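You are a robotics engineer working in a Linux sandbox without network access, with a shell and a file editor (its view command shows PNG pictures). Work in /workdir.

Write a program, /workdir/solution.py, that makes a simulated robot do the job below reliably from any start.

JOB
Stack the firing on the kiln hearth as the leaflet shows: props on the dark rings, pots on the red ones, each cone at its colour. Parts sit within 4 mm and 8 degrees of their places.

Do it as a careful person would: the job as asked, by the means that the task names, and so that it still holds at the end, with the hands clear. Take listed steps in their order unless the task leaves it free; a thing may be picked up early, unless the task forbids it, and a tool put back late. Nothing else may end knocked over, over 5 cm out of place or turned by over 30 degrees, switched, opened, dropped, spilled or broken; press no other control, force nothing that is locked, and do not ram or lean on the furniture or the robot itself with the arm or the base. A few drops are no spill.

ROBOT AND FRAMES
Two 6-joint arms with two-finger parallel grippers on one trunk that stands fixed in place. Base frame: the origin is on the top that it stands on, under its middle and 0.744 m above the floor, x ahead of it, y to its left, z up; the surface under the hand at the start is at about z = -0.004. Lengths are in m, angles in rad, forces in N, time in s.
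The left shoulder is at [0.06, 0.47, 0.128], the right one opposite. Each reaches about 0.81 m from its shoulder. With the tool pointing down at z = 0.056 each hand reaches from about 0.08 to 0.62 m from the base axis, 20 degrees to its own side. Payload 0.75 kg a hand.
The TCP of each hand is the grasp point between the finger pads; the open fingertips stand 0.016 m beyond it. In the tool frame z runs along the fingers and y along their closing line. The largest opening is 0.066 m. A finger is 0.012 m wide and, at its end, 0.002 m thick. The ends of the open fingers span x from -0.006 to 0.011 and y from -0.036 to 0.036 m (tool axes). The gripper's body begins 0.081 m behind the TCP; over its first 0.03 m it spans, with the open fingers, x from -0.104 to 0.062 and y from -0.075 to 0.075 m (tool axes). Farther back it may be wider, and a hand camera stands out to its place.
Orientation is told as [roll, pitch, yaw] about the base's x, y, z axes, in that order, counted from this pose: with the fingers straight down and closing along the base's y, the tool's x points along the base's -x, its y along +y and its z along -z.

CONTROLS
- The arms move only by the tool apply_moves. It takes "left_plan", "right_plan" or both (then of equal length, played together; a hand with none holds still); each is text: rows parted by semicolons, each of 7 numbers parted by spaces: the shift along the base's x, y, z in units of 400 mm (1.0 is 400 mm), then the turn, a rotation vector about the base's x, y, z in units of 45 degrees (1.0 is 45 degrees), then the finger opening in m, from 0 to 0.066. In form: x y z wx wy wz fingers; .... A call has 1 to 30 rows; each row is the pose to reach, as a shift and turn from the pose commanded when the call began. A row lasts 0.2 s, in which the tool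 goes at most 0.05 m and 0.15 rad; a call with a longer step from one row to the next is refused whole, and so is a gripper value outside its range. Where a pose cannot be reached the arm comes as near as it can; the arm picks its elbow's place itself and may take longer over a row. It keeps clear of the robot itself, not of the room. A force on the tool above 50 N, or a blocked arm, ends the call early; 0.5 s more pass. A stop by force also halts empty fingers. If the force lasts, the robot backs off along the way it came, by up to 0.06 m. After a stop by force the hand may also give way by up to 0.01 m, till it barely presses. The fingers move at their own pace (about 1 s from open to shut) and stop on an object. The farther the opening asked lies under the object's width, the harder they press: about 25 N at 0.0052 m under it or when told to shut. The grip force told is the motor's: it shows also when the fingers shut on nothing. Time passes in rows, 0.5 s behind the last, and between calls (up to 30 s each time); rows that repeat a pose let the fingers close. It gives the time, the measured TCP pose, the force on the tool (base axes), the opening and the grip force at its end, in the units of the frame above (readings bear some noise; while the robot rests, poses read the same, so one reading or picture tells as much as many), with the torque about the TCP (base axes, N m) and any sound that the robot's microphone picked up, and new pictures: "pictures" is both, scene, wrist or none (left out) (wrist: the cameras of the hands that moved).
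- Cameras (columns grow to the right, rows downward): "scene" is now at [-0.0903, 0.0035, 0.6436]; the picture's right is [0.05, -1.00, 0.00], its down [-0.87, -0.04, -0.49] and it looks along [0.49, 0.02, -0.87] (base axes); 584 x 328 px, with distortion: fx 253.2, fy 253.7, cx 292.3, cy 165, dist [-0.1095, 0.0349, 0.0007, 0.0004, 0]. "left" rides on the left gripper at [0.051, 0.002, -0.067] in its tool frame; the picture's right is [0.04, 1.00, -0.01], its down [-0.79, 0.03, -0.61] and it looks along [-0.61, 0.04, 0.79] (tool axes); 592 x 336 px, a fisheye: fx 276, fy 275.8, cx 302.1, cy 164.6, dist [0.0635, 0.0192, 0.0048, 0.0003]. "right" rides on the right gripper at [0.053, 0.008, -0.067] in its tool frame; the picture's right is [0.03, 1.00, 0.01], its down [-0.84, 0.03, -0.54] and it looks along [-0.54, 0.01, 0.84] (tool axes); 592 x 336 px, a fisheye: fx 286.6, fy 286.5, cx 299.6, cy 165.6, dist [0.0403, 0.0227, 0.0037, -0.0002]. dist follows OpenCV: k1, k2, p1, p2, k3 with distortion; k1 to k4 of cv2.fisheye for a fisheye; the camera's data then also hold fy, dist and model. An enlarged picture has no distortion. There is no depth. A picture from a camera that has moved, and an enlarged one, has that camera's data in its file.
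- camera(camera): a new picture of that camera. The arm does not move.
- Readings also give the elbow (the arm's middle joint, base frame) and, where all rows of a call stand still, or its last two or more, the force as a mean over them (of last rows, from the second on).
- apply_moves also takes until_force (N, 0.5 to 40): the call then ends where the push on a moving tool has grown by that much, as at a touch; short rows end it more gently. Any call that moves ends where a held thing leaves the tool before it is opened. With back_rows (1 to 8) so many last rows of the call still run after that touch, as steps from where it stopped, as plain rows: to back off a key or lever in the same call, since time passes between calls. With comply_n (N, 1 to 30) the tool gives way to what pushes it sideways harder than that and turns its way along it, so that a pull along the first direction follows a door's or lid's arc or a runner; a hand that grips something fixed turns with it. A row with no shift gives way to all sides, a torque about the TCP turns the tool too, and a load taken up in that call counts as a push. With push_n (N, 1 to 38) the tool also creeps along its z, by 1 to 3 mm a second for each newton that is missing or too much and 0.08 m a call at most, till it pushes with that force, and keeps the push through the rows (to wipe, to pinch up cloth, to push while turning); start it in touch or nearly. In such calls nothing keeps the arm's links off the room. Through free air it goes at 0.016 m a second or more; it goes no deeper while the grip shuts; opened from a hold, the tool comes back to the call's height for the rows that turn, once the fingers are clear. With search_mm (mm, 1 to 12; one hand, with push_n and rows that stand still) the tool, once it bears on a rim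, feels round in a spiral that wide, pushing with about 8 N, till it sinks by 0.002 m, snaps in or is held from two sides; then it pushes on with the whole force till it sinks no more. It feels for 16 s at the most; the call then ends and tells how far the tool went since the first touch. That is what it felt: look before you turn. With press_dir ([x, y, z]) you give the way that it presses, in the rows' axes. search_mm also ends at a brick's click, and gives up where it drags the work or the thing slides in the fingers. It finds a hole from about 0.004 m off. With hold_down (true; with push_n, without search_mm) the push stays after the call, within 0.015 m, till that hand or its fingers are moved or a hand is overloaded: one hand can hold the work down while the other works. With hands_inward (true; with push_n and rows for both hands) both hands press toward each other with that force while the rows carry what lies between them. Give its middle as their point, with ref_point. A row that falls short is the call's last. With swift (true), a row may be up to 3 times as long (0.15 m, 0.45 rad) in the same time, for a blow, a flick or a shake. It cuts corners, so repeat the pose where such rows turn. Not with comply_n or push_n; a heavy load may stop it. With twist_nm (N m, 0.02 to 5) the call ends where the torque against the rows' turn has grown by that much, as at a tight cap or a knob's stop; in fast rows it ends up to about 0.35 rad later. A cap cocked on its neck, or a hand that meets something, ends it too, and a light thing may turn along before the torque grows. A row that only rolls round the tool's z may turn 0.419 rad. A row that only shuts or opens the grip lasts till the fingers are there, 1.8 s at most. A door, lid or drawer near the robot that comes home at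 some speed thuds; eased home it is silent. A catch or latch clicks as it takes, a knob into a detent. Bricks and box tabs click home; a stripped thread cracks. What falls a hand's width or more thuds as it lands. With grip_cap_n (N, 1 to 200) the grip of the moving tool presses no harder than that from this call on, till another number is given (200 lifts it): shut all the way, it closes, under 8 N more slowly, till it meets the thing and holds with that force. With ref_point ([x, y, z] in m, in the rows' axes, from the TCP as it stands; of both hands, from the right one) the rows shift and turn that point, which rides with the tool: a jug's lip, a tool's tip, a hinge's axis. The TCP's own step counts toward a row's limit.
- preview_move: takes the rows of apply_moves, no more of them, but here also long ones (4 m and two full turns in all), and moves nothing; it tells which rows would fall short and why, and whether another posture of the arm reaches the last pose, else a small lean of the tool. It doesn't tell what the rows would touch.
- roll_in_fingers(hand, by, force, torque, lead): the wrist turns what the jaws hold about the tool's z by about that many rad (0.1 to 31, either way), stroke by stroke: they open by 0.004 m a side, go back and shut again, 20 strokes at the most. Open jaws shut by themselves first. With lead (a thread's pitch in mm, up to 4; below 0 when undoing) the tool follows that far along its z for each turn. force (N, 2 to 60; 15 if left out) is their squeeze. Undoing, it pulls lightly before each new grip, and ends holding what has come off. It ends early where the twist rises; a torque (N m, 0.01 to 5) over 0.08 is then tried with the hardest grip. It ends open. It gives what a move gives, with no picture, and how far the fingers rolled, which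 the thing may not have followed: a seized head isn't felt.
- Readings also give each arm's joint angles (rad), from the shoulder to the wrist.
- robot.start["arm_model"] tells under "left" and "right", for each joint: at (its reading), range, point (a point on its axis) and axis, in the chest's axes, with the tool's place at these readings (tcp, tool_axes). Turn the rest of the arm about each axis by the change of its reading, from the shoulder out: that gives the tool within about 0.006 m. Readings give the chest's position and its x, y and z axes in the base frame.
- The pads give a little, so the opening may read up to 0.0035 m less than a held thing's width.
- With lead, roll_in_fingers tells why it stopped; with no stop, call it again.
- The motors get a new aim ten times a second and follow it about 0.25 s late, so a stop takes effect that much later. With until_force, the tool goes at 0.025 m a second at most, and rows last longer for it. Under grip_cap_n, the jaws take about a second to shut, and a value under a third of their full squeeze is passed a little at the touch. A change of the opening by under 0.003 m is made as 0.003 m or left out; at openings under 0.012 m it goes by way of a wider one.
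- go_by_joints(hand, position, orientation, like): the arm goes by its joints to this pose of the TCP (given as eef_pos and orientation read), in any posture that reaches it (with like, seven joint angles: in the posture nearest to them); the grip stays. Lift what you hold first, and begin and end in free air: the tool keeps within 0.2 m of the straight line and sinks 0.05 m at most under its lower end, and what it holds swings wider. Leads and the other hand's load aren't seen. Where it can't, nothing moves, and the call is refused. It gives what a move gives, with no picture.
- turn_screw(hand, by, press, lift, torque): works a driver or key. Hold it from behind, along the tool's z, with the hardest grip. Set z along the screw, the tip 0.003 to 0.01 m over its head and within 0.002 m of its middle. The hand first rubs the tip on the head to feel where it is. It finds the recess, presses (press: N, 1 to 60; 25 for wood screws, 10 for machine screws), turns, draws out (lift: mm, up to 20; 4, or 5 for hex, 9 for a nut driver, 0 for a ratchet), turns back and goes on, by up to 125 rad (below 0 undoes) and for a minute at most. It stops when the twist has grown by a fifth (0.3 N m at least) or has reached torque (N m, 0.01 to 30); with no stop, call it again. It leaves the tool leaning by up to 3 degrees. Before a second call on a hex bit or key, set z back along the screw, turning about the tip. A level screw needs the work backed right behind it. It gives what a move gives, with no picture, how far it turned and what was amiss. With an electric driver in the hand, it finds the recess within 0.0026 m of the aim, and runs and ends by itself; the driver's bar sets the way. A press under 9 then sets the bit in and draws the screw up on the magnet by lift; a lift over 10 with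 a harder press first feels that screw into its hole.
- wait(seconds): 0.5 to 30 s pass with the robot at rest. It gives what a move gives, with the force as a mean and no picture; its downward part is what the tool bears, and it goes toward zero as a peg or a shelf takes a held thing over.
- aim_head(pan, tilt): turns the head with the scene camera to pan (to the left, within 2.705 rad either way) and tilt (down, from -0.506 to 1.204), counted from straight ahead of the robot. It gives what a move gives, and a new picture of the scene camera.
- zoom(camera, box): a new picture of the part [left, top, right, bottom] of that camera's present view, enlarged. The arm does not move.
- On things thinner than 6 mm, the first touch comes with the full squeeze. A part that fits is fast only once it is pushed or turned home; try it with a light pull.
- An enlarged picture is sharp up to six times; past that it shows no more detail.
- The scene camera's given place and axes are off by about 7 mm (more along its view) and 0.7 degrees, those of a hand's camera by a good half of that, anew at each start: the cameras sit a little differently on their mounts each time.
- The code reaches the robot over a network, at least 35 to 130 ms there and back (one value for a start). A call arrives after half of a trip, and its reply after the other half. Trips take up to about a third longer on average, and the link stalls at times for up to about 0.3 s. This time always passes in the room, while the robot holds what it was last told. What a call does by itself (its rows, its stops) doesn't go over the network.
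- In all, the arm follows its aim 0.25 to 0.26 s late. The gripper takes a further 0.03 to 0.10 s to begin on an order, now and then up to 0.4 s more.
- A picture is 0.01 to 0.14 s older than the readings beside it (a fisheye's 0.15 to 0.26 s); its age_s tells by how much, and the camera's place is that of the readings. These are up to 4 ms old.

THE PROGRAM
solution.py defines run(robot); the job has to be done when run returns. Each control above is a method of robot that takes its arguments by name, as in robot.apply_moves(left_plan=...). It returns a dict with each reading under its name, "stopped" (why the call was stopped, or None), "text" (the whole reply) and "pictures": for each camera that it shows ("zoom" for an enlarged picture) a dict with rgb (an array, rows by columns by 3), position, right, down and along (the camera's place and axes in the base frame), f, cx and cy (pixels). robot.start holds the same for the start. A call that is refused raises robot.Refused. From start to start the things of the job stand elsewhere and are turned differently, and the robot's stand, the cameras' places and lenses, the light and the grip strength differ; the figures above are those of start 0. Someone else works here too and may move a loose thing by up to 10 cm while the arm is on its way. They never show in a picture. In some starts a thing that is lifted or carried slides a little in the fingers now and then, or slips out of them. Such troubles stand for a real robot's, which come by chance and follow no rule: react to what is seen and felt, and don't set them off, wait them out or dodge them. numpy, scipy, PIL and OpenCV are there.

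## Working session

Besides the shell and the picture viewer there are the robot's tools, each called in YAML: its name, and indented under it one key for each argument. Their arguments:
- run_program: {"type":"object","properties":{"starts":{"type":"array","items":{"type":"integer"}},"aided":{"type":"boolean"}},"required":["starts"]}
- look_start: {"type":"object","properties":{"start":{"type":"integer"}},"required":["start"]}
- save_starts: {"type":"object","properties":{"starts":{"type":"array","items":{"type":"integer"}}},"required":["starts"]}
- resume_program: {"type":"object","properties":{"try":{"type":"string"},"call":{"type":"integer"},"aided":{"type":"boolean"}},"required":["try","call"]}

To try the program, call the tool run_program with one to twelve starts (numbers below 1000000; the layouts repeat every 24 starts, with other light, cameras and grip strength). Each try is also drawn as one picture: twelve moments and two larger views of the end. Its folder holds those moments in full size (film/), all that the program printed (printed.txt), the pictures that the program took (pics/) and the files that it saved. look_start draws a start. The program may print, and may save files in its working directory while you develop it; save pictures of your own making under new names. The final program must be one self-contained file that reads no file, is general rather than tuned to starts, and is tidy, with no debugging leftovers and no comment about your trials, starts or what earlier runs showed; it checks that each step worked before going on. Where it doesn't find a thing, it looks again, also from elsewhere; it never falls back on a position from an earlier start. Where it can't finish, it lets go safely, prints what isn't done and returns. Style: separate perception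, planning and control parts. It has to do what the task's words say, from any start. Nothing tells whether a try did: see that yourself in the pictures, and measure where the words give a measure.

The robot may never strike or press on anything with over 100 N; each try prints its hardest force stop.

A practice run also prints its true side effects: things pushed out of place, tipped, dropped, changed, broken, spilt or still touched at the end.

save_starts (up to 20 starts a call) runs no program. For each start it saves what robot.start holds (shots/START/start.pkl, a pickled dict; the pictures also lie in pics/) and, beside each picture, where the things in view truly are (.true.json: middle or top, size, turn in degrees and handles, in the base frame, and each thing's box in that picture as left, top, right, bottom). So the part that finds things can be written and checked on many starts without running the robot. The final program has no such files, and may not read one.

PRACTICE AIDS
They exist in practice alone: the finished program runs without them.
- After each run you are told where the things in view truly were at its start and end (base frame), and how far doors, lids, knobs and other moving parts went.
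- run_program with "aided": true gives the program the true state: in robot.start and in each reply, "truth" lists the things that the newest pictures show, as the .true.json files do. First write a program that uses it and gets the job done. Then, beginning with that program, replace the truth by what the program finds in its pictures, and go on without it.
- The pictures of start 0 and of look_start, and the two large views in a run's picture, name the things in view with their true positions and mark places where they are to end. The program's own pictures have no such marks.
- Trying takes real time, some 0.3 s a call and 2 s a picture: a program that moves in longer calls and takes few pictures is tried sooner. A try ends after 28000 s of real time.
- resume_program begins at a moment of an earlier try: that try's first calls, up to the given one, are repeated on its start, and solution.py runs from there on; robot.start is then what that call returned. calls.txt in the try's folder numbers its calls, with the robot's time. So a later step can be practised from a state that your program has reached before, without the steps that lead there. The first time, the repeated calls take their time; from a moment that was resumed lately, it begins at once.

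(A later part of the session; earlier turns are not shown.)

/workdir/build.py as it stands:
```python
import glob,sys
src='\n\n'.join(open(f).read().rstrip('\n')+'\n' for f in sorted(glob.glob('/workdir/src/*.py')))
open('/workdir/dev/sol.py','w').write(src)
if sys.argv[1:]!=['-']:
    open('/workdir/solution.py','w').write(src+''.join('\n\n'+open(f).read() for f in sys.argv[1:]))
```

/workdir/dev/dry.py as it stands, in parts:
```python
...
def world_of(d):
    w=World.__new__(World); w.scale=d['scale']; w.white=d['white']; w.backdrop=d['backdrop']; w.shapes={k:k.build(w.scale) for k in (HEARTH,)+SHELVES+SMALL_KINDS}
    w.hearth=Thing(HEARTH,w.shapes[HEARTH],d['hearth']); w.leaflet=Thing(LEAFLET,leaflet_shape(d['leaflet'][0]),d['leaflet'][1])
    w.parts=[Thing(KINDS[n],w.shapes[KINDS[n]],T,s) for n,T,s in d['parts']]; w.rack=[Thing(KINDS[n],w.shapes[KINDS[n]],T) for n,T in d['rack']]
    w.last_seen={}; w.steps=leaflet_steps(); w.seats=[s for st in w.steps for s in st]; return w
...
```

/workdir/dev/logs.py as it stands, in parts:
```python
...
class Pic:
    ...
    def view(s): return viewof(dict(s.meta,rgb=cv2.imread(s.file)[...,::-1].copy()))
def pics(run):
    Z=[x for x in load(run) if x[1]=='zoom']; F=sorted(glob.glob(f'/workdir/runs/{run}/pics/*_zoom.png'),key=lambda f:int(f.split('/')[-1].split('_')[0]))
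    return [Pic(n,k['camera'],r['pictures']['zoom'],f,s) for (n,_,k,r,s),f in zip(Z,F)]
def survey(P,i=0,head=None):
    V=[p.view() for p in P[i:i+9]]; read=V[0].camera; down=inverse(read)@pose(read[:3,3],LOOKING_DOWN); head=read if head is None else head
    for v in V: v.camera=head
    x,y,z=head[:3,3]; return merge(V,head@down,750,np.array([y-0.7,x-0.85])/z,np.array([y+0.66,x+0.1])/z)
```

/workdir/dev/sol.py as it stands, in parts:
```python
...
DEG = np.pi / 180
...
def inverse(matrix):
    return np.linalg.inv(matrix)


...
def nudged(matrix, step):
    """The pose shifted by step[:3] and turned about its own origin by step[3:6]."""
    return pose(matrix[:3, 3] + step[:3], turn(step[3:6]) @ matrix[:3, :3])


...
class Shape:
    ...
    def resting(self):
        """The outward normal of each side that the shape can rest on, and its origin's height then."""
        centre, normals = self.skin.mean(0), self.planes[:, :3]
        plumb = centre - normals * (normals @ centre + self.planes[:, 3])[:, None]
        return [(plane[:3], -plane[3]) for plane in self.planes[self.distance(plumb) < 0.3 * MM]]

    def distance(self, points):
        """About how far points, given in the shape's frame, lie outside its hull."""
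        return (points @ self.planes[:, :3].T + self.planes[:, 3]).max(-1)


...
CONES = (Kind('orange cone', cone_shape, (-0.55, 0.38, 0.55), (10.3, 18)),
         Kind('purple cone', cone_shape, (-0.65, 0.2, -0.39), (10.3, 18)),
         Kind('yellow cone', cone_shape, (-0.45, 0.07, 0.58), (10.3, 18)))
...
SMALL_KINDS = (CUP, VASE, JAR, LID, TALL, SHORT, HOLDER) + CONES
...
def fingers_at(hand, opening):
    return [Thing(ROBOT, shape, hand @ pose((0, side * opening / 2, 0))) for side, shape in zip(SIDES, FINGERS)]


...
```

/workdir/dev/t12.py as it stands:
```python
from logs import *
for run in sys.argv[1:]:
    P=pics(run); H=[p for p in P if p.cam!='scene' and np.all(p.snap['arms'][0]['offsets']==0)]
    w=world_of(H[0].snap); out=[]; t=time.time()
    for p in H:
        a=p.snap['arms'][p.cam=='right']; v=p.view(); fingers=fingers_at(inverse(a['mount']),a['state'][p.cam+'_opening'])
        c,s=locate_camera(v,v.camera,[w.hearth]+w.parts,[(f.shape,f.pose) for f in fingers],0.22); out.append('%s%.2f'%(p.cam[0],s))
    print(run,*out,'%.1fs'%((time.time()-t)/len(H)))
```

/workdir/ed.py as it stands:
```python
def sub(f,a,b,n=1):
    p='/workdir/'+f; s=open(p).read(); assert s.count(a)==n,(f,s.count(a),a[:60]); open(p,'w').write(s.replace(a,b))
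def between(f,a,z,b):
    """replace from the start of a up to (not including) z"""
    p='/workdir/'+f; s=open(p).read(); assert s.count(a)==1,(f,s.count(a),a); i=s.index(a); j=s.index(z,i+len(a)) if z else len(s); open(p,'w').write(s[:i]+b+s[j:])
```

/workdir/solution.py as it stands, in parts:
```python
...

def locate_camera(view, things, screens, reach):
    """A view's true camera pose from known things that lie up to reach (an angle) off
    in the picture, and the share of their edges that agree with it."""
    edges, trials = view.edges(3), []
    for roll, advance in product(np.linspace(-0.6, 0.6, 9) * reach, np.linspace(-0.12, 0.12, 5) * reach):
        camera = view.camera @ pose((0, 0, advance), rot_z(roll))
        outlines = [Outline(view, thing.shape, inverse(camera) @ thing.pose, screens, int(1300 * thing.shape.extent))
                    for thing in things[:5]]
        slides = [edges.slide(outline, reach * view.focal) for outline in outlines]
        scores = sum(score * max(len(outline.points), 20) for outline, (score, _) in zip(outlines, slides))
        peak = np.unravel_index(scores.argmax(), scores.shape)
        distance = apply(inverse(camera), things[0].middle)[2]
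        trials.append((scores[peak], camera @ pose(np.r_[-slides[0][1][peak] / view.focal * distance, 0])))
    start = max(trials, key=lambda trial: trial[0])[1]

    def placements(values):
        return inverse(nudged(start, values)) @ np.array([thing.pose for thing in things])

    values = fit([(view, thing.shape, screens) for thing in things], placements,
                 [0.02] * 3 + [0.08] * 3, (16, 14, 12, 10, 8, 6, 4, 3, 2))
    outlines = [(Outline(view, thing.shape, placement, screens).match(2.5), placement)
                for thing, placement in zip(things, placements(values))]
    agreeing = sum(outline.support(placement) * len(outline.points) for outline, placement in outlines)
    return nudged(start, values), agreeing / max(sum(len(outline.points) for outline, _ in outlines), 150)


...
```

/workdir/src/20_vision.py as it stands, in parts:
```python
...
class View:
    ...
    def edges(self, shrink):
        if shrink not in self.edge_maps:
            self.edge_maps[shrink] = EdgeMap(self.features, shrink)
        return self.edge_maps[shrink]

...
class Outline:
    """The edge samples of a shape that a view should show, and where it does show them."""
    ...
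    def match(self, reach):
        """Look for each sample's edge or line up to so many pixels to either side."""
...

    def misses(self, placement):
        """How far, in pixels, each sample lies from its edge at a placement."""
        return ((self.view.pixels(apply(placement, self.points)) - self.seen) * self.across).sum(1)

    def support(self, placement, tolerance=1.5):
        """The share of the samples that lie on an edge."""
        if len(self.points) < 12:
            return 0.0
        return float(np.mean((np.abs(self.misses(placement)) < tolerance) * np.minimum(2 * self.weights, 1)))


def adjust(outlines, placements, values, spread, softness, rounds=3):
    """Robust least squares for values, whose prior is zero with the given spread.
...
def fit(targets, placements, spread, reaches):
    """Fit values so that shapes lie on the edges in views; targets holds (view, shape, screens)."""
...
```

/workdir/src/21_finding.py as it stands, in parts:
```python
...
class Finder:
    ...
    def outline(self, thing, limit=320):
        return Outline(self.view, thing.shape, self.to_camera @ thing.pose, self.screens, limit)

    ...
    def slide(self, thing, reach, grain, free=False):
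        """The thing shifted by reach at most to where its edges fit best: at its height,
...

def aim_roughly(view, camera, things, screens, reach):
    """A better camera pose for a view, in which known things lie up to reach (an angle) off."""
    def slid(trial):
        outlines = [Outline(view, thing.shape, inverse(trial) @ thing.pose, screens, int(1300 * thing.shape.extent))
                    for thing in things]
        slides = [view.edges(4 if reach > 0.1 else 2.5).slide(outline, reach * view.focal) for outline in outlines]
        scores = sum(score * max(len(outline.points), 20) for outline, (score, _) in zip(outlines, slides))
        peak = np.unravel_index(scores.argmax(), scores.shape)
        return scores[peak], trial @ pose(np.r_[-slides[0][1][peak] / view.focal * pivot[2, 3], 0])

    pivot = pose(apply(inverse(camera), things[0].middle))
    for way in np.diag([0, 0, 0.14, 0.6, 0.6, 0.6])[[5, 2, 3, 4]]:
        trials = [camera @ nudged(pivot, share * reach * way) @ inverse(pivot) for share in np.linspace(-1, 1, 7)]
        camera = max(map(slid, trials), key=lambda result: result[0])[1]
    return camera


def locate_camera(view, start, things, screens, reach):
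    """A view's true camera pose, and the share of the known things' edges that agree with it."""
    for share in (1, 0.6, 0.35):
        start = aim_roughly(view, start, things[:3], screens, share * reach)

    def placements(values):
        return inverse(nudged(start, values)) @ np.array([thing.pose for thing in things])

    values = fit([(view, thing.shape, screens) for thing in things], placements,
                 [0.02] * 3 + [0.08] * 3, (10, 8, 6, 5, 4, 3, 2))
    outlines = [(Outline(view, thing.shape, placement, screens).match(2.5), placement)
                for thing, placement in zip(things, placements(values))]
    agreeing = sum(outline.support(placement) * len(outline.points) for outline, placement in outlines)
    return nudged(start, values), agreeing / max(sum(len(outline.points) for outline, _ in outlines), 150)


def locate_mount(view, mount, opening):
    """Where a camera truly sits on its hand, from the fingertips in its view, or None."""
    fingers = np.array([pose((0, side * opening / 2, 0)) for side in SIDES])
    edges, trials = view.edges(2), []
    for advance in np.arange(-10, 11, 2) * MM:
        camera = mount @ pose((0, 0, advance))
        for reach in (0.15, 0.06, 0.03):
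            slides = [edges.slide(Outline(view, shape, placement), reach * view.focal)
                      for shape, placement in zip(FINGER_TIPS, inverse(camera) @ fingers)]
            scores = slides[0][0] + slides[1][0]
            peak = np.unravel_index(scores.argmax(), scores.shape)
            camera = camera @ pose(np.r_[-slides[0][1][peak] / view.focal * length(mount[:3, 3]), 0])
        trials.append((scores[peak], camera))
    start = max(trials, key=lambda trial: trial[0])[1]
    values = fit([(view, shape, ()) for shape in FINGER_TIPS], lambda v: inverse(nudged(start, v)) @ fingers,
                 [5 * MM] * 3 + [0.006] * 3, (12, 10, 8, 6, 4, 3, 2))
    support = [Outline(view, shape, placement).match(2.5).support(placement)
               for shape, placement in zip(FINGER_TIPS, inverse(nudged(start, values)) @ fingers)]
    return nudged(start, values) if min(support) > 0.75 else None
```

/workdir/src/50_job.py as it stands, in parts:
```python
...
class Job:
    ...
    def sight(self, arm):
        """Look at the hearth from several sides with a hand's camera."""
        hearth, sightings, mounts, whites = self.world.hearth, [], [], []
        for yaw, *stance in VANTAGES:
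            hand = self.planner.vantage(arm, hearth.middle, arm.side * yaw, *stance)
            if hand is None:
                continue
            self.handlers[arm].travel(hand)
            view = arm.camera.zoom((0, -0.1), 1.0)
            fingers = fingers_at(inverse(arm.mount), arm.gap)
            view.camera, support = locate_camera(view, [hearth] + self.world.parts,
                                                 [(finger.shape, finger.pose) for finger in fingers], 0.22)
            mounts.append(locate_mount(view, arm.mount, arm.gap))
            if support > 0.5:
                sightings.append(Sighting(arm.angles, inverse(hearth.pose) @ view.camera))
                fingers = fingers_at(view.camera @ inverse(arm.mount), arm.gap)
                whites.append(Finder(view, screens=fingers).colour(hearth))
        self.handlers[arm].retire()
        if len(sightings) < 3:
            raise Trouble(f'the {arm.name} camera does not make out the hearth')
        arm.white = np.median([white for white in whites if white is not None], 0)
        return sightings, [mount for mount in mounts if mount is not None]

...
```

View /tmp/a.png

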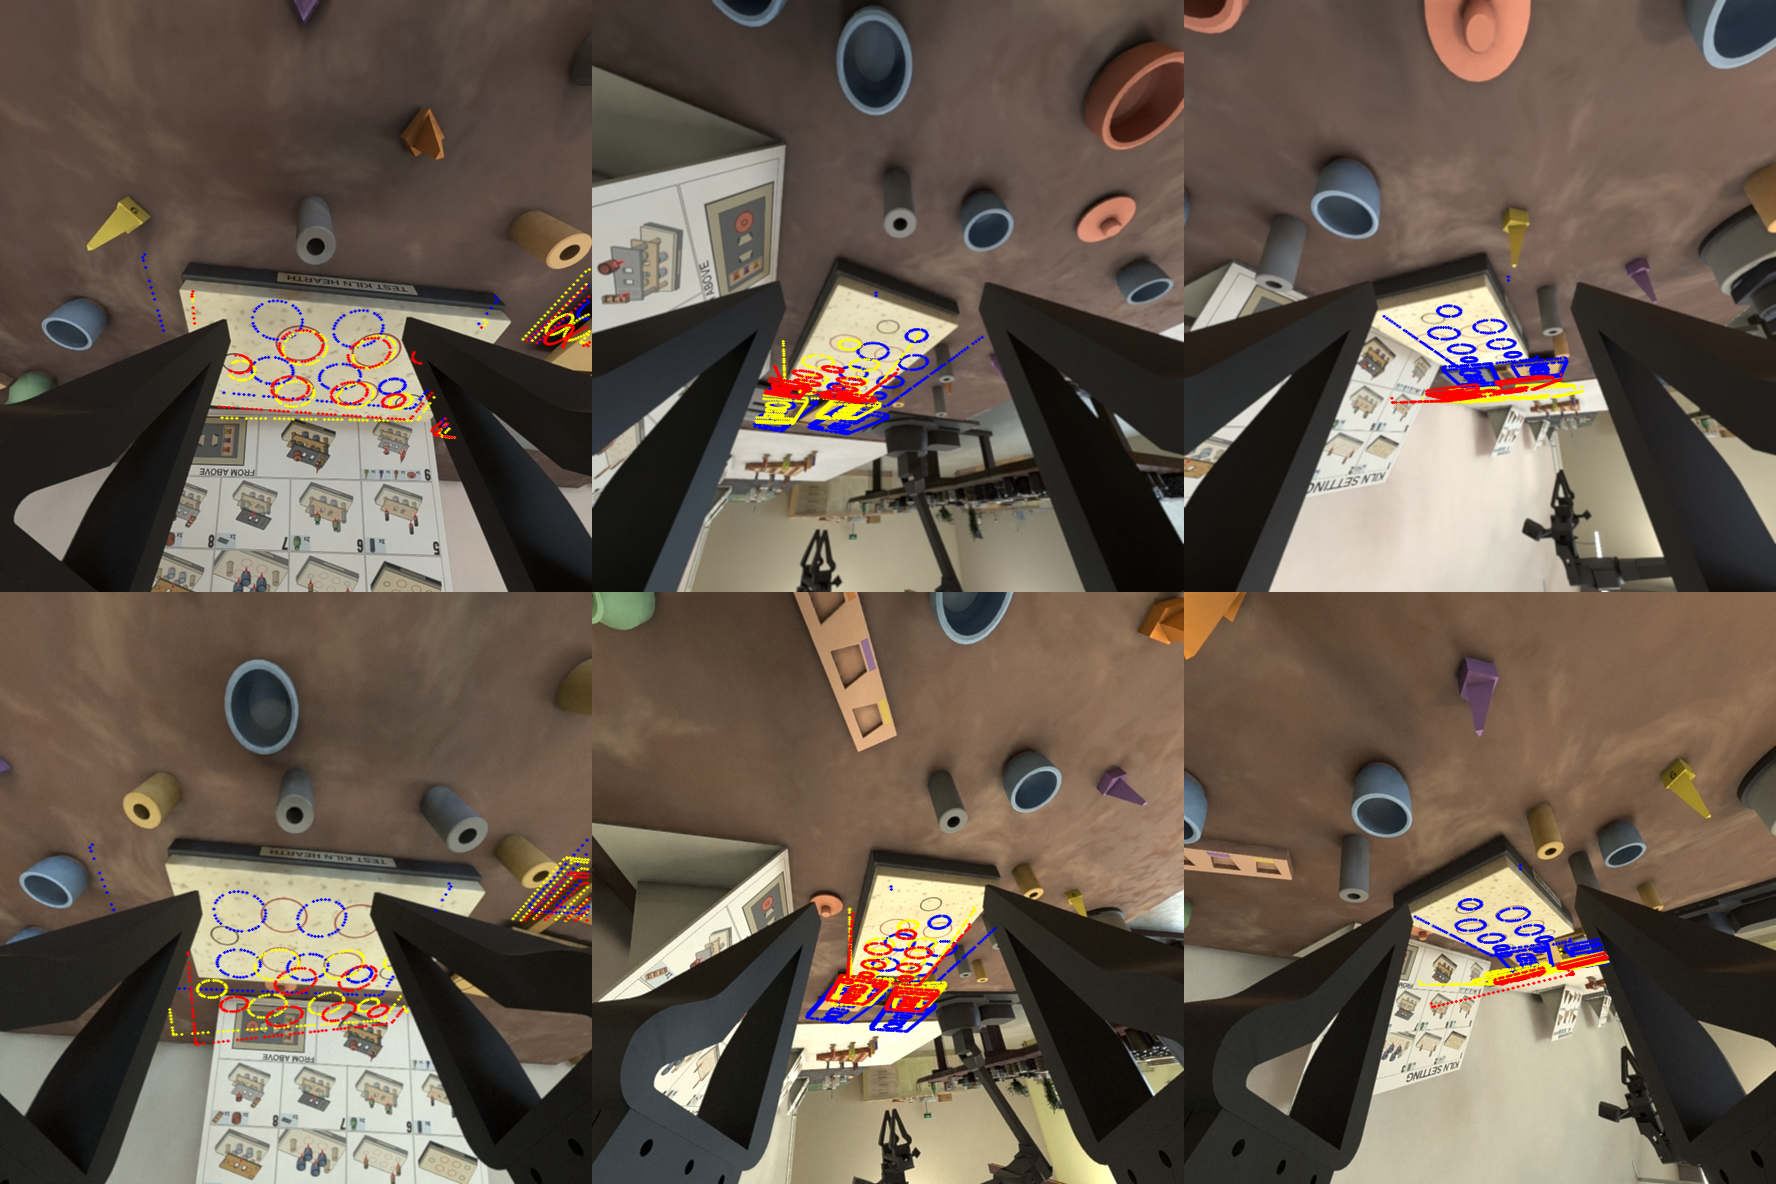

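```bash
cd /workdir && python3 - <<'E'
from ed import *
between('src/21_finding.py','def aim_roughly(','def locate_mount(','''def locate_camera(view, start, things, screens, reach):
    """A view's true camera pose, from known things that lie up to reach (an angle) off in
    the picture, and the share of their edges that agree with it."""
    def placements(values):
        return inverse(nudged(start, values)) @ np.array([thing.pose for thing in things])

    spread = [0.02] * 3 + [0.08] * 3
    for span in np.array([1, 0.6, 0.35, 0.2]) * reach * view.focal:
        outlines = [Outline(view, thing.shape, placement, screens, 100).leap(span)
                    for thing, placement in zip(things, placements(np.zeros(6)))]
        values = np.zeros(6)
        for softness in np.geomspace(span, 5, 4):
            values = adjust(outlines, placements, values, spread, softness)
        start = nudged(start, values)
    values = fit([(view, thing.shape, screens) for thing in things], placements, spread, (8, 6, 4, 3, 2))
    outlines = [(Outline(view, thing.shape, placement, screens).match(2.5), placement)
                for thing, placement in zip(things, placements(values))]
    agreeing = sum(outline.support(placement) * len(outline.points) for outline, placement in outlines)
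    return nudged(start, values), agreeing / max(sum(len(outline.points) for outline, _ in outlines), 150)


''')
sub('src/20_vision.py','''    def misses(self, placement):''','''    def leap(self, reach):
        """Look for the outline as a whole, up to so many pixels away."""
        if self.exposure > 0.4 and len(self.points) > 20:
            scores, shifts = self.view.edges(3).slide(self, reach)
            self.seen = self.expected + shifts[np.unravel_index(scores.argmax(), scores.shape)]
            self.weights[:] = np.clip(np.linalg.eigvalsh(np.cov(self.expected.T))[0] / 100, 0, 1)
        return self

    def misses(self, placement):''')
E
python3 build.py - ; cd dev; python3 t12.py 017_start1 018_start11 018_start5 018_start4 & cd /workdir/dev && python3 t12.py 017_start0 018_start2 018_start3 018_start9; wait
```

```text
017_start0 l0.92 l0.93 l0.87 l0.93 l0.95 l0.91 l0.94 r0.88 r0.95 r0.81 r0.90 r0.88 r0.92 r0.93 0.4s
018_start2 l0.80 l0.89 l0.72 l0.82 l0.79 l0.87 l0.88 r0.86 r0.91 r0.86 r0.93 r0.86 r0.91 r0.92 0.4s
018_start3 l0.88 l0.89 l0.85 l0.90 l0.95 l0.88 l0.90 r0.84 r0.91 r0.85 r0.94 r0.90 r0.89 r0.92 0.4s
018_start9 l0.84 l0.86 l0.81 l0.93 l0.91 l0.93 l0.90 r0.86 r0.94 r0.82 r0.93 r0.90 r0.93 r0.92 0.4s
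017_start1 l0.85 l0.79 l0.78 l0.93 l0.83 l0.89 l0.88 r0.80 r0.89 r0.80 r0.95 r0.95 r0.91 r0.94 0.4s
018_start11 l0.88 l0.91 l0.83 l0.93 l0.91 l0.91 l0.91 r0.82 r0.92 r0.85 r0.94 r0.91 r0.91 r0.93 0.3s
018_start5 l0.89 l0.93 l0.85 l0.92 l0.93 l0.89 l0.94 r0.86 r0.93 r0.86 r0.92 r0.91 r0.92 r0.91 0.4s
018_start4 l0.89 l0.88 l0.92 l0.91 l0.85 l0.91 r0.87 r0.92 r0.86 r0.96 r0.94 r0.94 r0.94 0.4s
```

```bash
cd /workdir && python3 - <<'E'
from ed import *
sub('src/21_finding.py','def locate_camera(view, start, things, screens, reach):','def locate_camera(view, things, screens, reach):')
sub('src/21_finding.py','    spread = [0.02] * 3 + [0.08] * 3\n','    start, spread = view.camera, [0.02] * 3 + [0.08] * 3\n')
sub('src/50_job.py','if support > 0.5:','if support > 0.68:')
E
python3 build.py - ; cat > dev/t12.py <<'E'
from logs import *
rng=np.random.default_rng(1)
for run in sys.argv[2:]:
    P=pics(run); H=[p for p in P if p.cam!='scene' and np.all(p.snap['arms'][0]['offsets']==0)]
    w=world_of(H[0].snap); out=[]; t=time.time()
    for p in H:
        a=p.snap['arms'][p.cam=='right']; v=p.view(); fingers=fingers_at(inverse(a['mount']),a['state'][p.cam+'_opening']); c0=v.camera; S=[]
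        for k in range(3):
            v.camera=nudged(c0,rng.normal(size=6)*([0.007]*3+[0.03]*3))
            c,s=locate_camera(v,[w.hearth]+w.parts,[(f.shape,f.pose) for f in fingers],float(sys.argv[1])); S.append(s)
        out+=['%s%.2f'%(p.cam[0],s) for s in S if s<0.75]
    print(run,*out)
E
cd dev; python3 t12.py 0.22 017_start1 018_start11 018_start5 018_start3 > /tmp/o1 & cd /workdir/dev && python3 t12.py 0.32 017_start1 018_start11 018_start5 018_start3; wait; echo; cat /tmp/o1
```

```text
017_start1
018_start11 l0.45
018_start5
018_start3

017_start1 l0.42
018_start11 l0.15 l0.44
018_start5 l0.23 l0.33
018_start3
```

```bash
cd /workdir && python3 - <<'E'
from ed import *
sub('src/50_job.py','for finger in fingers], 0.22)','for finger in fingers], 0.32)')
E
grep -n -E "!!|TROUBLE" runs/01[2-8]*/notes.txt | cut -c1-220 | grep -v "018_start5" | head -50; grep -c MOVE runs/01[2-8]*/notes.txt | tr '\n' ' '
```

```text
runs/012_start0/notes.txt:2:[14 t24 c14]   !! None ["left joints allow a turn about the tool's z of: [1.222, -4.712]"]
runs/012_start0/notes.txt:3:[15 t25 c14]   !! None ["left joints allow a turn about the tool's z of: [1.222, -4.887]"]
runs/012_start0/notes.txt:7:[17 t29 c15]   !! None ["left joints allow a turn about the tool's z of: [2.269, -3.84]"]
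runs/012_start0/notes.txt:11:[19 t32 c16]   !! None ["left joints allow a turn about the tool's z of: [1.745, -4.189]"]
runs/012_start0/notes.txt:15:[21 t36 c17]   !! None ["left joints allow a turn about the tool's z of: [3.491, -2.618]"]
runs/012_start0/notes.txt:19:[23 t40 c17]   !! None ["left joints allow a turn about the tool's z of: [4.363, -1.571]"]
runs/012_start0/notes.txt:23:[25 t43 c18]   !! None ["left joints allow a turn about the tool's z of: [4.189, -1.745]"]
runs/012_start0/notes.txt:27:[27 t48 c19]   !! None ["left joints allow a turn about the tool's z of: [1.745, -4.189]"]
runs/012_start0/notes.txt:28:[28 t50 c19]   !! None ["left joints allow a turn about the tool's z of: [1.222, -4.887]"]
runs/012_start0/notes.txt:32:[30 t56 c19]   !! None ["left joints allow a turn about the tool's z of: [2.443, -3.665]"]
runs/012_start0/notes.txt:33:[31 t58 c19]   !! None ["left joints allow a turn about the tool's z of: [2.793, -3.142]"]
runs/012_start0/notes.txt:35:[32 t62 c19]   !! None ["right joints allow a turn about the tool's z of: [4.538, -1.571]"]
runs/012_start0/notes.txt:36:[33 t64 c19]   !! None ["right joints allow a turn about the tool's z of: [4.538, -1.396]"]
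runs/012_start0/notes.txt:40:[35 t67 c20]   !! None ["right joints allow a turn about the tool's z of: [3.665, -2.269]"]
runs/012_start0/notes.txt:44:[37 t71 c21]   !! None ["right joints allow a turn about the tool's z of: [3.491, -2.443]"]
runs/012_start0/notes.txt:48:[39 t75 c22]   !! None ["right joints allow a turn about the tool's z of: [2.443, -3.491]"]
runs/012_start0/notes.txt:52:[41 t78 c22]   !! None ["right joints allow a turn about the tool's z of: [1.745, -4.189]"]
runs/012_start0/notes.txt:56:[43 t81 c23]   !! None ["right joints allow a turn about the tool's z of: [1.92, -4.189]"]
runs/012_start0/notes.txt:60:[45 t85 c23]   !! None ["right joints allow a turn about the tool's z of: [3.316, -2.618]"]
runs/012_start0/notes.txt:64:[47 t90 c24]   !! None ["right joints allow a turn about the tool's z of: [3.142, -2.793]"]
runs/012_start0/notes.txt:70:[48 t99 c27]   !! None ["right joints allow a turn about the tool's z of: [2.793, -3.142]"]
runs/012_start0/notes.txt:73:[50 t101 c27]   !! None ["right joints allow a turn about the tool's z of: [2.793, -3.142]"]
runs/012_start0/notes.txt:76:[52 t103 c27]   !! None ["right joints allow a turn about the tool's z of: [2.793, -3.142]"]
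runs/012_start0/notes.txt:78:[53 t104 c27]   !! None ["right joints allow a turn about the tool's z of: [2.793, -3.142]"]
runs/012_start0/notes.txt:80:[54 t106 c27]   !! None ["right joints allow a turn about the tool's z of: [2.793, -3.142]"]
runs/012_start0/notes.txt:82:[55 t108 c27]   !! None ["right joints allow a turn about the tool's z of: [2.793, -3.142]"]
runs/012_start0/notes.txt:84:[56 t110 c27]   !! None ["right joints allow a turn about the tool's z of: [2.793, -3.142]"]
runs/012_start0/notes.txt:86:[57 t112 c27]   !! None ["right joints allow a turn about the tool's z of: [3.491, -2.443]"]
runs/012_start0/notes.txt:88:[58 t114 c27]   !! None ["right joints allow a turn about the tool's z of: [3.491, -2.443]"]
runs/012_start0/notes.txt:92:[60 t116 c27]   !! None ["right joints allow a turn about the tool's z of: [3.491, -2.443]"]
runs/012_start0/notes.txt:94:[61 t118 c27]   !! None ["right joints allow a turn about the tool's z of: [3.491, -2.443]"]
runs/012_start0/notes.txt:96:[62 t119 c27]   !! None ["right joints allow a turn about the tool's z of: [3.491, -2.443]"]
runs/012_start0/notes.txt:98:[63 t120 c27]   !! None ["right joints allow a turn about the tool's z of: [3.491, -2.443]"]
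runs/012_start0/notes.txt:100:[64 t122 c27]   !! None ["right joints allow a turn about the tool's z of: [3.491, -2.443]"]
runs/012_start0/notes.txt:102:[65 t123 c27]   !! None ["right joints allow a turn about the tool's z of: [3.491, -2.443]"]
runs/012_start0/notes.txt:104:[66 t124 c27]   !! None ["right joints allow a turn about the tool's z of: [3.491, -2.443]"]
runs/012_start0/notes.txt:108:[68 t126 c27]   !! None ["right joints allow a turn about the tool's z of: [3.491, -2.443]"]
runs/012_start0/notes.txt:110:[69 t127 c27]   !! None ["right joints allow a turn about the tool's z of: [3.491, -2.443]"]
runs/012_start0/notes.txt:112:[70 t128 c27]   !! None ["right joints allow a turn about the tool's z of: [3.491, -2.443]"]
runs/012_start0/notes.txt:114:[71 t129 c27]   !! None ["right joints allow a turn about the tool's z of: [3.491, -2.443]"]
runs/012_start0/notes.txt:118:[73 t131 c27]   !! None ["right joints allow a turn about the tool's z of: [3.491, -2.443]"]
runs/012_start0/notes.txt:120:[74 t133 c27]   !! None ["right joints allow a turn about the tool's z of: [3.491, -2.443]"]
runs/012_start0/notes.txt:122:[75 t134 c27]   !! None ["right joints allow a turn about the tool's z of: [3.491, -2.443]"]
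runs/012_start0/notes.txt:124:[76 t137 c27]   !! None ["right joints allow a turn about the tool's z of: [3.491, -2.443]"]
runs/012_start0/notes.txt:126:[77 t142 c27]   !! None ["right joints allow a turn about the tool's z of: [3.142, -2.793]"]
runs/012_start0/notes.txt:131:[79 t148 c28]   !! None ["left joints allow a turn about the tool's z of: [3.665, -2.269]"]
runs/012_start0/notes.txt:134:[81 t150 c29]   !! None ["left joints allow a turn about the tool's z of: [3.665, -2.269]"]
runs/012_start0/notes.txt:136:[82 t151 c29]   !! None ["left joints allow a turn about the tool's z of: [3.665, -2.269]"]
runs/012_start0/notes.txt:138:[83 t152 c29]   !! None ["left joints allow a turn about the tool's z of: [3.665, -2.269]"]
runs/012_start0/notes.txt:140:[84 t154 c29]   !! None ["left joints allow a turn about the tool's z of: [3.665, -2.269]"]
runs/012_start0/notes.txt:19 runs/016_start0/notes.txt:6 runs/016_start1/notes.txt:10 runs/017_start0/notes.txt:25 runs/017_start1/notes.txt:27 runs/018_start11/notes.txt:2 runs/018_start2/notes.txt:14 runs/018_start3/notes.txt:24 runs/018_start4/notes.txt:23 runs/018_start5/notes.txt:70 runs/018_start9/notes.txt:26 
```

```bash
cd /workdir && grep -E "TROUBLE" runs/01[2-8]*/notes.txt | cut -c6-150 | grep -v "is to be found" | head -40; for r in 018_start2 016_start0 016_start1; do grep -B7 -A3 -m1 "slip\|left the" runs/$r/notes.txt | cut -c1-160; done
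```

```text
012_start0/notes.txt:[589 t977 c56] TROUBLE no orange cone can be taken to its place
016_start0/notes.txt:[183 t305 c38] TROUBLE the cup is not where it was
016_start1/notes.txt:[283 t466 c45] TROUBLE the tall prop is not where it was
017_start0/notes.txt:[744 t1096 c75] TROUBLE the yellow cone cannot be put down as it is held
017_start1/notes.txt:[51 t93 c23] TROUBLE the short prop is not where it was
018_start2/notes.txt:[79 t130 c23] TROUBLE the short prop is not where it was
018_start2/notes.txt:[390 t556 c50] TROUBLE the right arm was stopped: stopped in row 7 (right hand): the held thing left the tool; the commanded
018_start4/notes.txt:[193 t316 c33] TROUBLE the cup is not where it was
018_start5/notes.txt:[1864 t2448 c101] TROUBLE the parts do not stay in their places
018_start9/notes.txt:[408 t608 c45] TROUBLE the vase is not where it was
018_start9/notes.txt:[513 t765 c56] TROUBLE the right arm was stopped: stopped in row 6 (right hand): the held thing left the tool; the commanded
[379 t543 c49]     glide 320mm [0.4 1.4 1.2] at [ 463. -293.   95.] gap 57.0
[380 t543 c49]   near vase 0.91 [-0.  -0.1  0.5] [-0.2 -0.  -0. ]
[381 t545 c49]     glide 47mm [-1.8  0.8  0.3] at [ 472. -313.   56.] gap 57.0
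[382 t545 c49]   near vase 0.84 [-1.   0.1 -0.6] [ 0.1  0.1 -0. ]
[387 t550 c49]   steer 20.8/0.6 11.4/0.5 5.8/0.7 2.9/0.2 1.9/0.1 -0.2/0.4
[388 t552 c49]   spread 0.0 -> 38.1 force 23 [-0.3 -0.3 -0.6] [-0.1  0.1 -0.1]
[389 t553 c49]     glide 20mm [-0.4 -0.1 -1.5] at [ 476. -323.   55.] gap 38.1
[390 t556 c50]   !! stopped in row 7 (right hand): the held thing left the tool; the commanded pose is now the measured one ['stopped in row 7 (right hand): the
[390 t556 c50] TROUBLE the right arm was stopped: stopped in row 7 (right hand): the held thing left the tool; the commanded pose is now the measured one
[390 t556 c50] FORGET vase [ 479.3 -326.7  112.9] yaw -1 tilt 1
[391 t558 c50]     glide 20mm [1.3 0.2 9.7] at [ 474. -314.  179.] gap 0.0
```

```bash
cd /workdir && grep -n -B3 -A16 -m1 "left the" runs/018_start9/notes.txt | cut -c1-190; ls runs/013_start0 runs/014_start0 runs/015_start0 | head -30 | tr '\n' ' '; cat > dev/t14.py <<'E'
from logs import *
P=pics('018_start2'); i=[p.n for p in P].index(394); V=survey(P,i,P[i].snap['head']); cv2.imwrite('/tmp/a.png',V.rgb[250:900,700:1500,::-1])
E
cd dev; python3 t14.py
```

```text
421-[510 t759 c55]   steer 20.4/0.2 11.4/0.6 5.3/1.3 2.9/0.9 0.9/1.2 -0.6/1.6
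422-[511 t760 c55]   spread 0.0 -> 37.2 force 33 [-0.6 -0.3 -1.3] [-0.2  0.3 -0. ]
423-[512 t762 c55]     glide 20mm [-1.8 -1.4 -2.7] at [ 308. -283.   35.] gap 37.2
424:[513 t765 c56]   !! stopped in row 6 (right hand): the held thing left the tool; the commanded pose is now the measured one ['stopped in row 6 (right hand): the held thing left the tool;
425-[513 t765 c56] TROUBLE the right arm was stopped: stopped in row 6 (right hand): the held thing left the tool; the commanded pose is now the measured one
426-[513 t765 c56] FORGET cone holder [ 282.9 -302.1   73.5] yaw 145 tilt 0
427-[514 t767 c56]     glide 19mm [1.8 1.1 3.1] at [ 286. -299.  114.] gap 0.0
428-[515 t769 c56]     glide 42mm [1.1 1.1 2.5] at [ 285. -299.  159.] gap 0.0
429-[516 t772 c56]     glide 235mm [1.  0.7 2.3] at [ 301. -499.  282.] gap 0.0
430-[527 t773 c57] REVIEW jar  0.97 0.9/0.0;
431-[528 t773 c58] STOCK missing [] new [('cone holder', '[ 299.4 -288.3    0.4] yaw 147 tilt 0', 0.99)]
432-[528 t773 c59] MOVE cone holder right ASIDE cost 6.6 lean 0 from [ 299.4 -288.3    0.4] yaw 147 tilt 0 to [165.    0.    0.4] yaw 180 tilt 0
433-[529 t780 c59]     glide 293mm [-0.3  1.  -0.9] at [ 301. -284.   83.] gap 54.6
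434-[530 t780 c59]   near cone holder 0.90 [0.2 0.3 0.3] [-0.  0.  0.]
435-[531 t782 c59]     glide 44mm [ 1.7 -1.1  0.3] at [ 303. -286.   39.] gap 54.6
436-[532 t782 c59]   near cone holder 0.89 [0.3 0.3 0.2] [ 0. -0. -0.]
437-[536 t787 c59]   steer 19.5/2.0 12.1/1.5 6.3/0.8 2.7/1.3 0.7/1.4
438-[537 t788 c59]   spread 0.0 -> 37.2 force 33 [ 0.8 -0.2  0. ] [-0.  -0.2  0. ]
439-[538 t790 c59]     glide 20mm [-3.  -1.9 -3.7] at [ 298. -286.   37.] gap 37.2
440-[539 t793 c60]     glide 100mm [-1.5 -0.3 -4.2] at [ 297. -287.  132.] gap 37.2
runs/013_start0: calls.txt exp.pkl film film.png pics printed.txt solution.py  runs/014_start0: calls.txt exp.pkl film film.png pics printed.txt solution.py  runs/015_start0: calls.txt film film.png pics printed.txt solution.py Traceback (most recent call last):
  File "/workdir/dev/t14.py", line 2, in <module>
    P=pics('018_start2'); i=[p.n for p in P].index(394); V=survey(P,i,P[i].snap['head']); cv2.imwrite('/tmp/a.png',V.rgb[250:900,700:1500,::-1])
                            ~~~~~~~~~~~~~~~~~~~~~~^^^^^
ValueError: 394 is not in list
```

View /tmp/a.png

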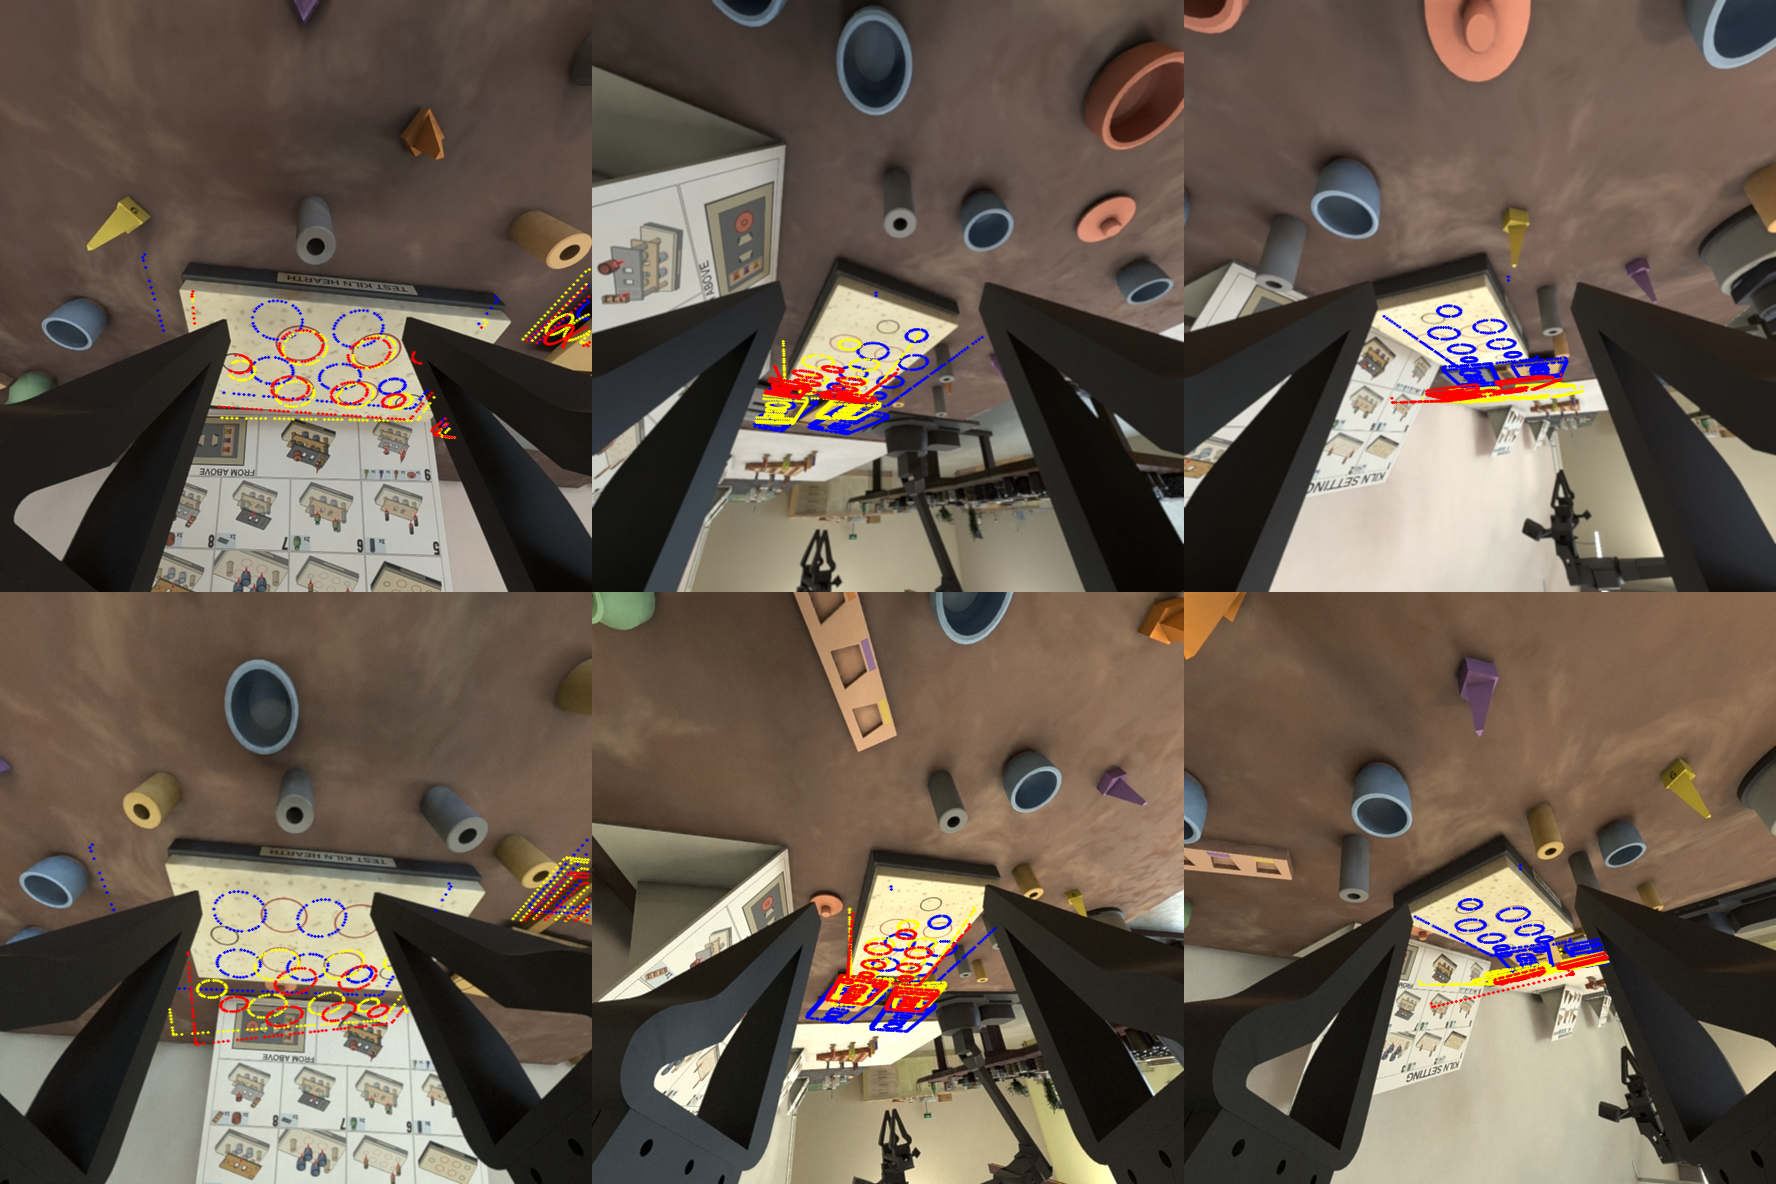

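```bash
cd /workdir/dev && cat >> logs.py <<'E'
def surveys(P):
    """indices in P where a survey starts"""
    key=lambda p:(p.cam,round(p.meta['f']),round(p.meta['cx']),round(p.meta['cy']))
    return [i for i,p in enumerate(P) if key(p)==key(P[0])]
E
cat > t14.py <<'E'
from logs import *
P=pics('018_start2'); I=surveys(P); print([P[i].n for i in I]); i=[i for i in I if P[i].n>390][0]; V=survey(P,i,P[i].snap['head']); cv2.imwrite('/tmp/a.png',V.rgb[250:900,700:1500,::-1])
E
rm /tmp/a.png; python3 t14.py
```

```text
[7, 81, 291, 395, 434, 445, 456, 467, 478]
```

View /tmp/a.png

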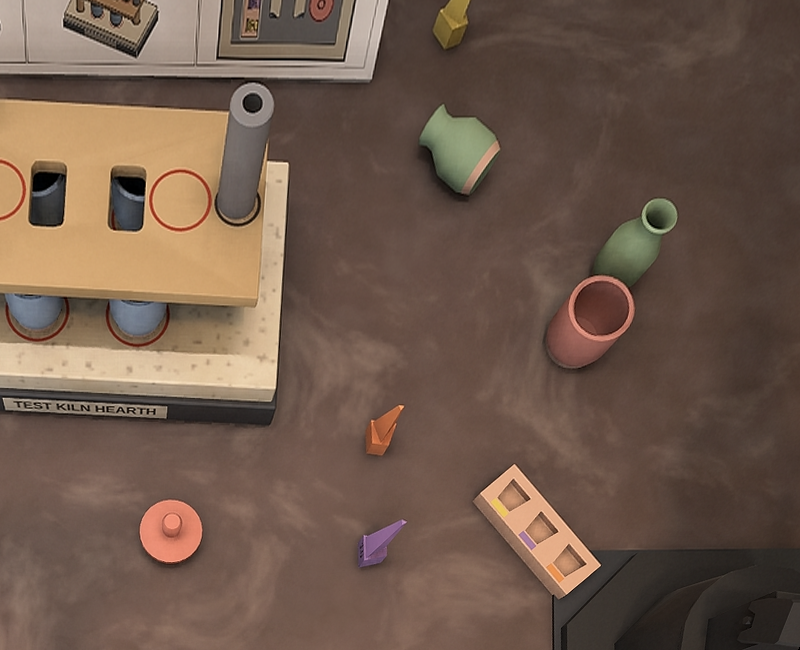

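```bash
cd /workdir && python3 build.py - && cd dev && python3 - <<'E'
from logs import *
for k in SMALL_KINDS[:-2]:
    s=k.build(1); R=s.resting(); T=s.triangles; v=np.einsum('ij,ij->i',T[:,0],np.cross(T[:,1],T[:,2])); c=(T.sum(1)/4*v[:,None]).sum(0)/v.sum()
    print(k.name,s.skin.mean(0)*1000,c*1000,sorted({(round(np.arccos(-n[2])/DEG),0 if k.round else round(np.arctan2(n[1],n[0])/DEG)) for n,h in R}))
s=CONES[0].build(1)
for p in s.planes:
    pl=c-p[:3]*(p[:3]@c+p[3]); print(round(np.arccos(-p[2])/DEG),round(np.arctan2(p[1],p[0])/DEG),round(s.distance(pl)*1000,2))
E
```

```text
cup [ 0.117 -0.032 20.08 ] [ 0.    -0.    17.037] [(0, 0), (73, 0), (88, 0), (180, 0)]
vase [-0.052 -0.02  26.721] [ 0.    -0.    21.898] [(0, 0), (89, 0), (103, 0), (180, 0)]
jar [-0.157 -0.001 18.166] [-0.    -0.    15.436] [(0, 0), (69, 0), (70, 0), (90, 0), (180, 0)]
lid [ 0.053 -0.052  8.369] [-0.     0.     8.831] [(0, 0), (90, 0), (138, 0), (180, 0)]
tall prop [ 0.022 -0.006 32.917] [ 0.     0.    32.872] [(2, 0), (90, 0), (173, 0), (180, 0)]
short prop [ 0.057 -0.032 24.654] [ 0.     0.    24.872] [(2, 0), (90, 0), (180, 0)]
cone holder [-0.049  0.014  5.813] [0.048 0.    6.166] [(0, -180), (90, -90), (90, 0), (90, 90), (90, 180), (180, 0)]
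orange cone [-0.412 -0.173 17.36 ] [-0.285  0.004 15.822] [(0, 180), (90, -79), (90, 0), (90, 79), (91, 0), (97, -79), (97, 79), (108, -180)]
90 -180 0.0
108 -180 0.0
45 180 2.65
0 180 0.0
180 -180 5.04
45 -79 2.89
45 79 2.9
97 -79 0.0
97 79 0.0
90 -79 0.0
90 79 0.0
98 -60 1.54
98 60 1.54
45 0 2.37
91 0 0.01
90 0 0.0
```

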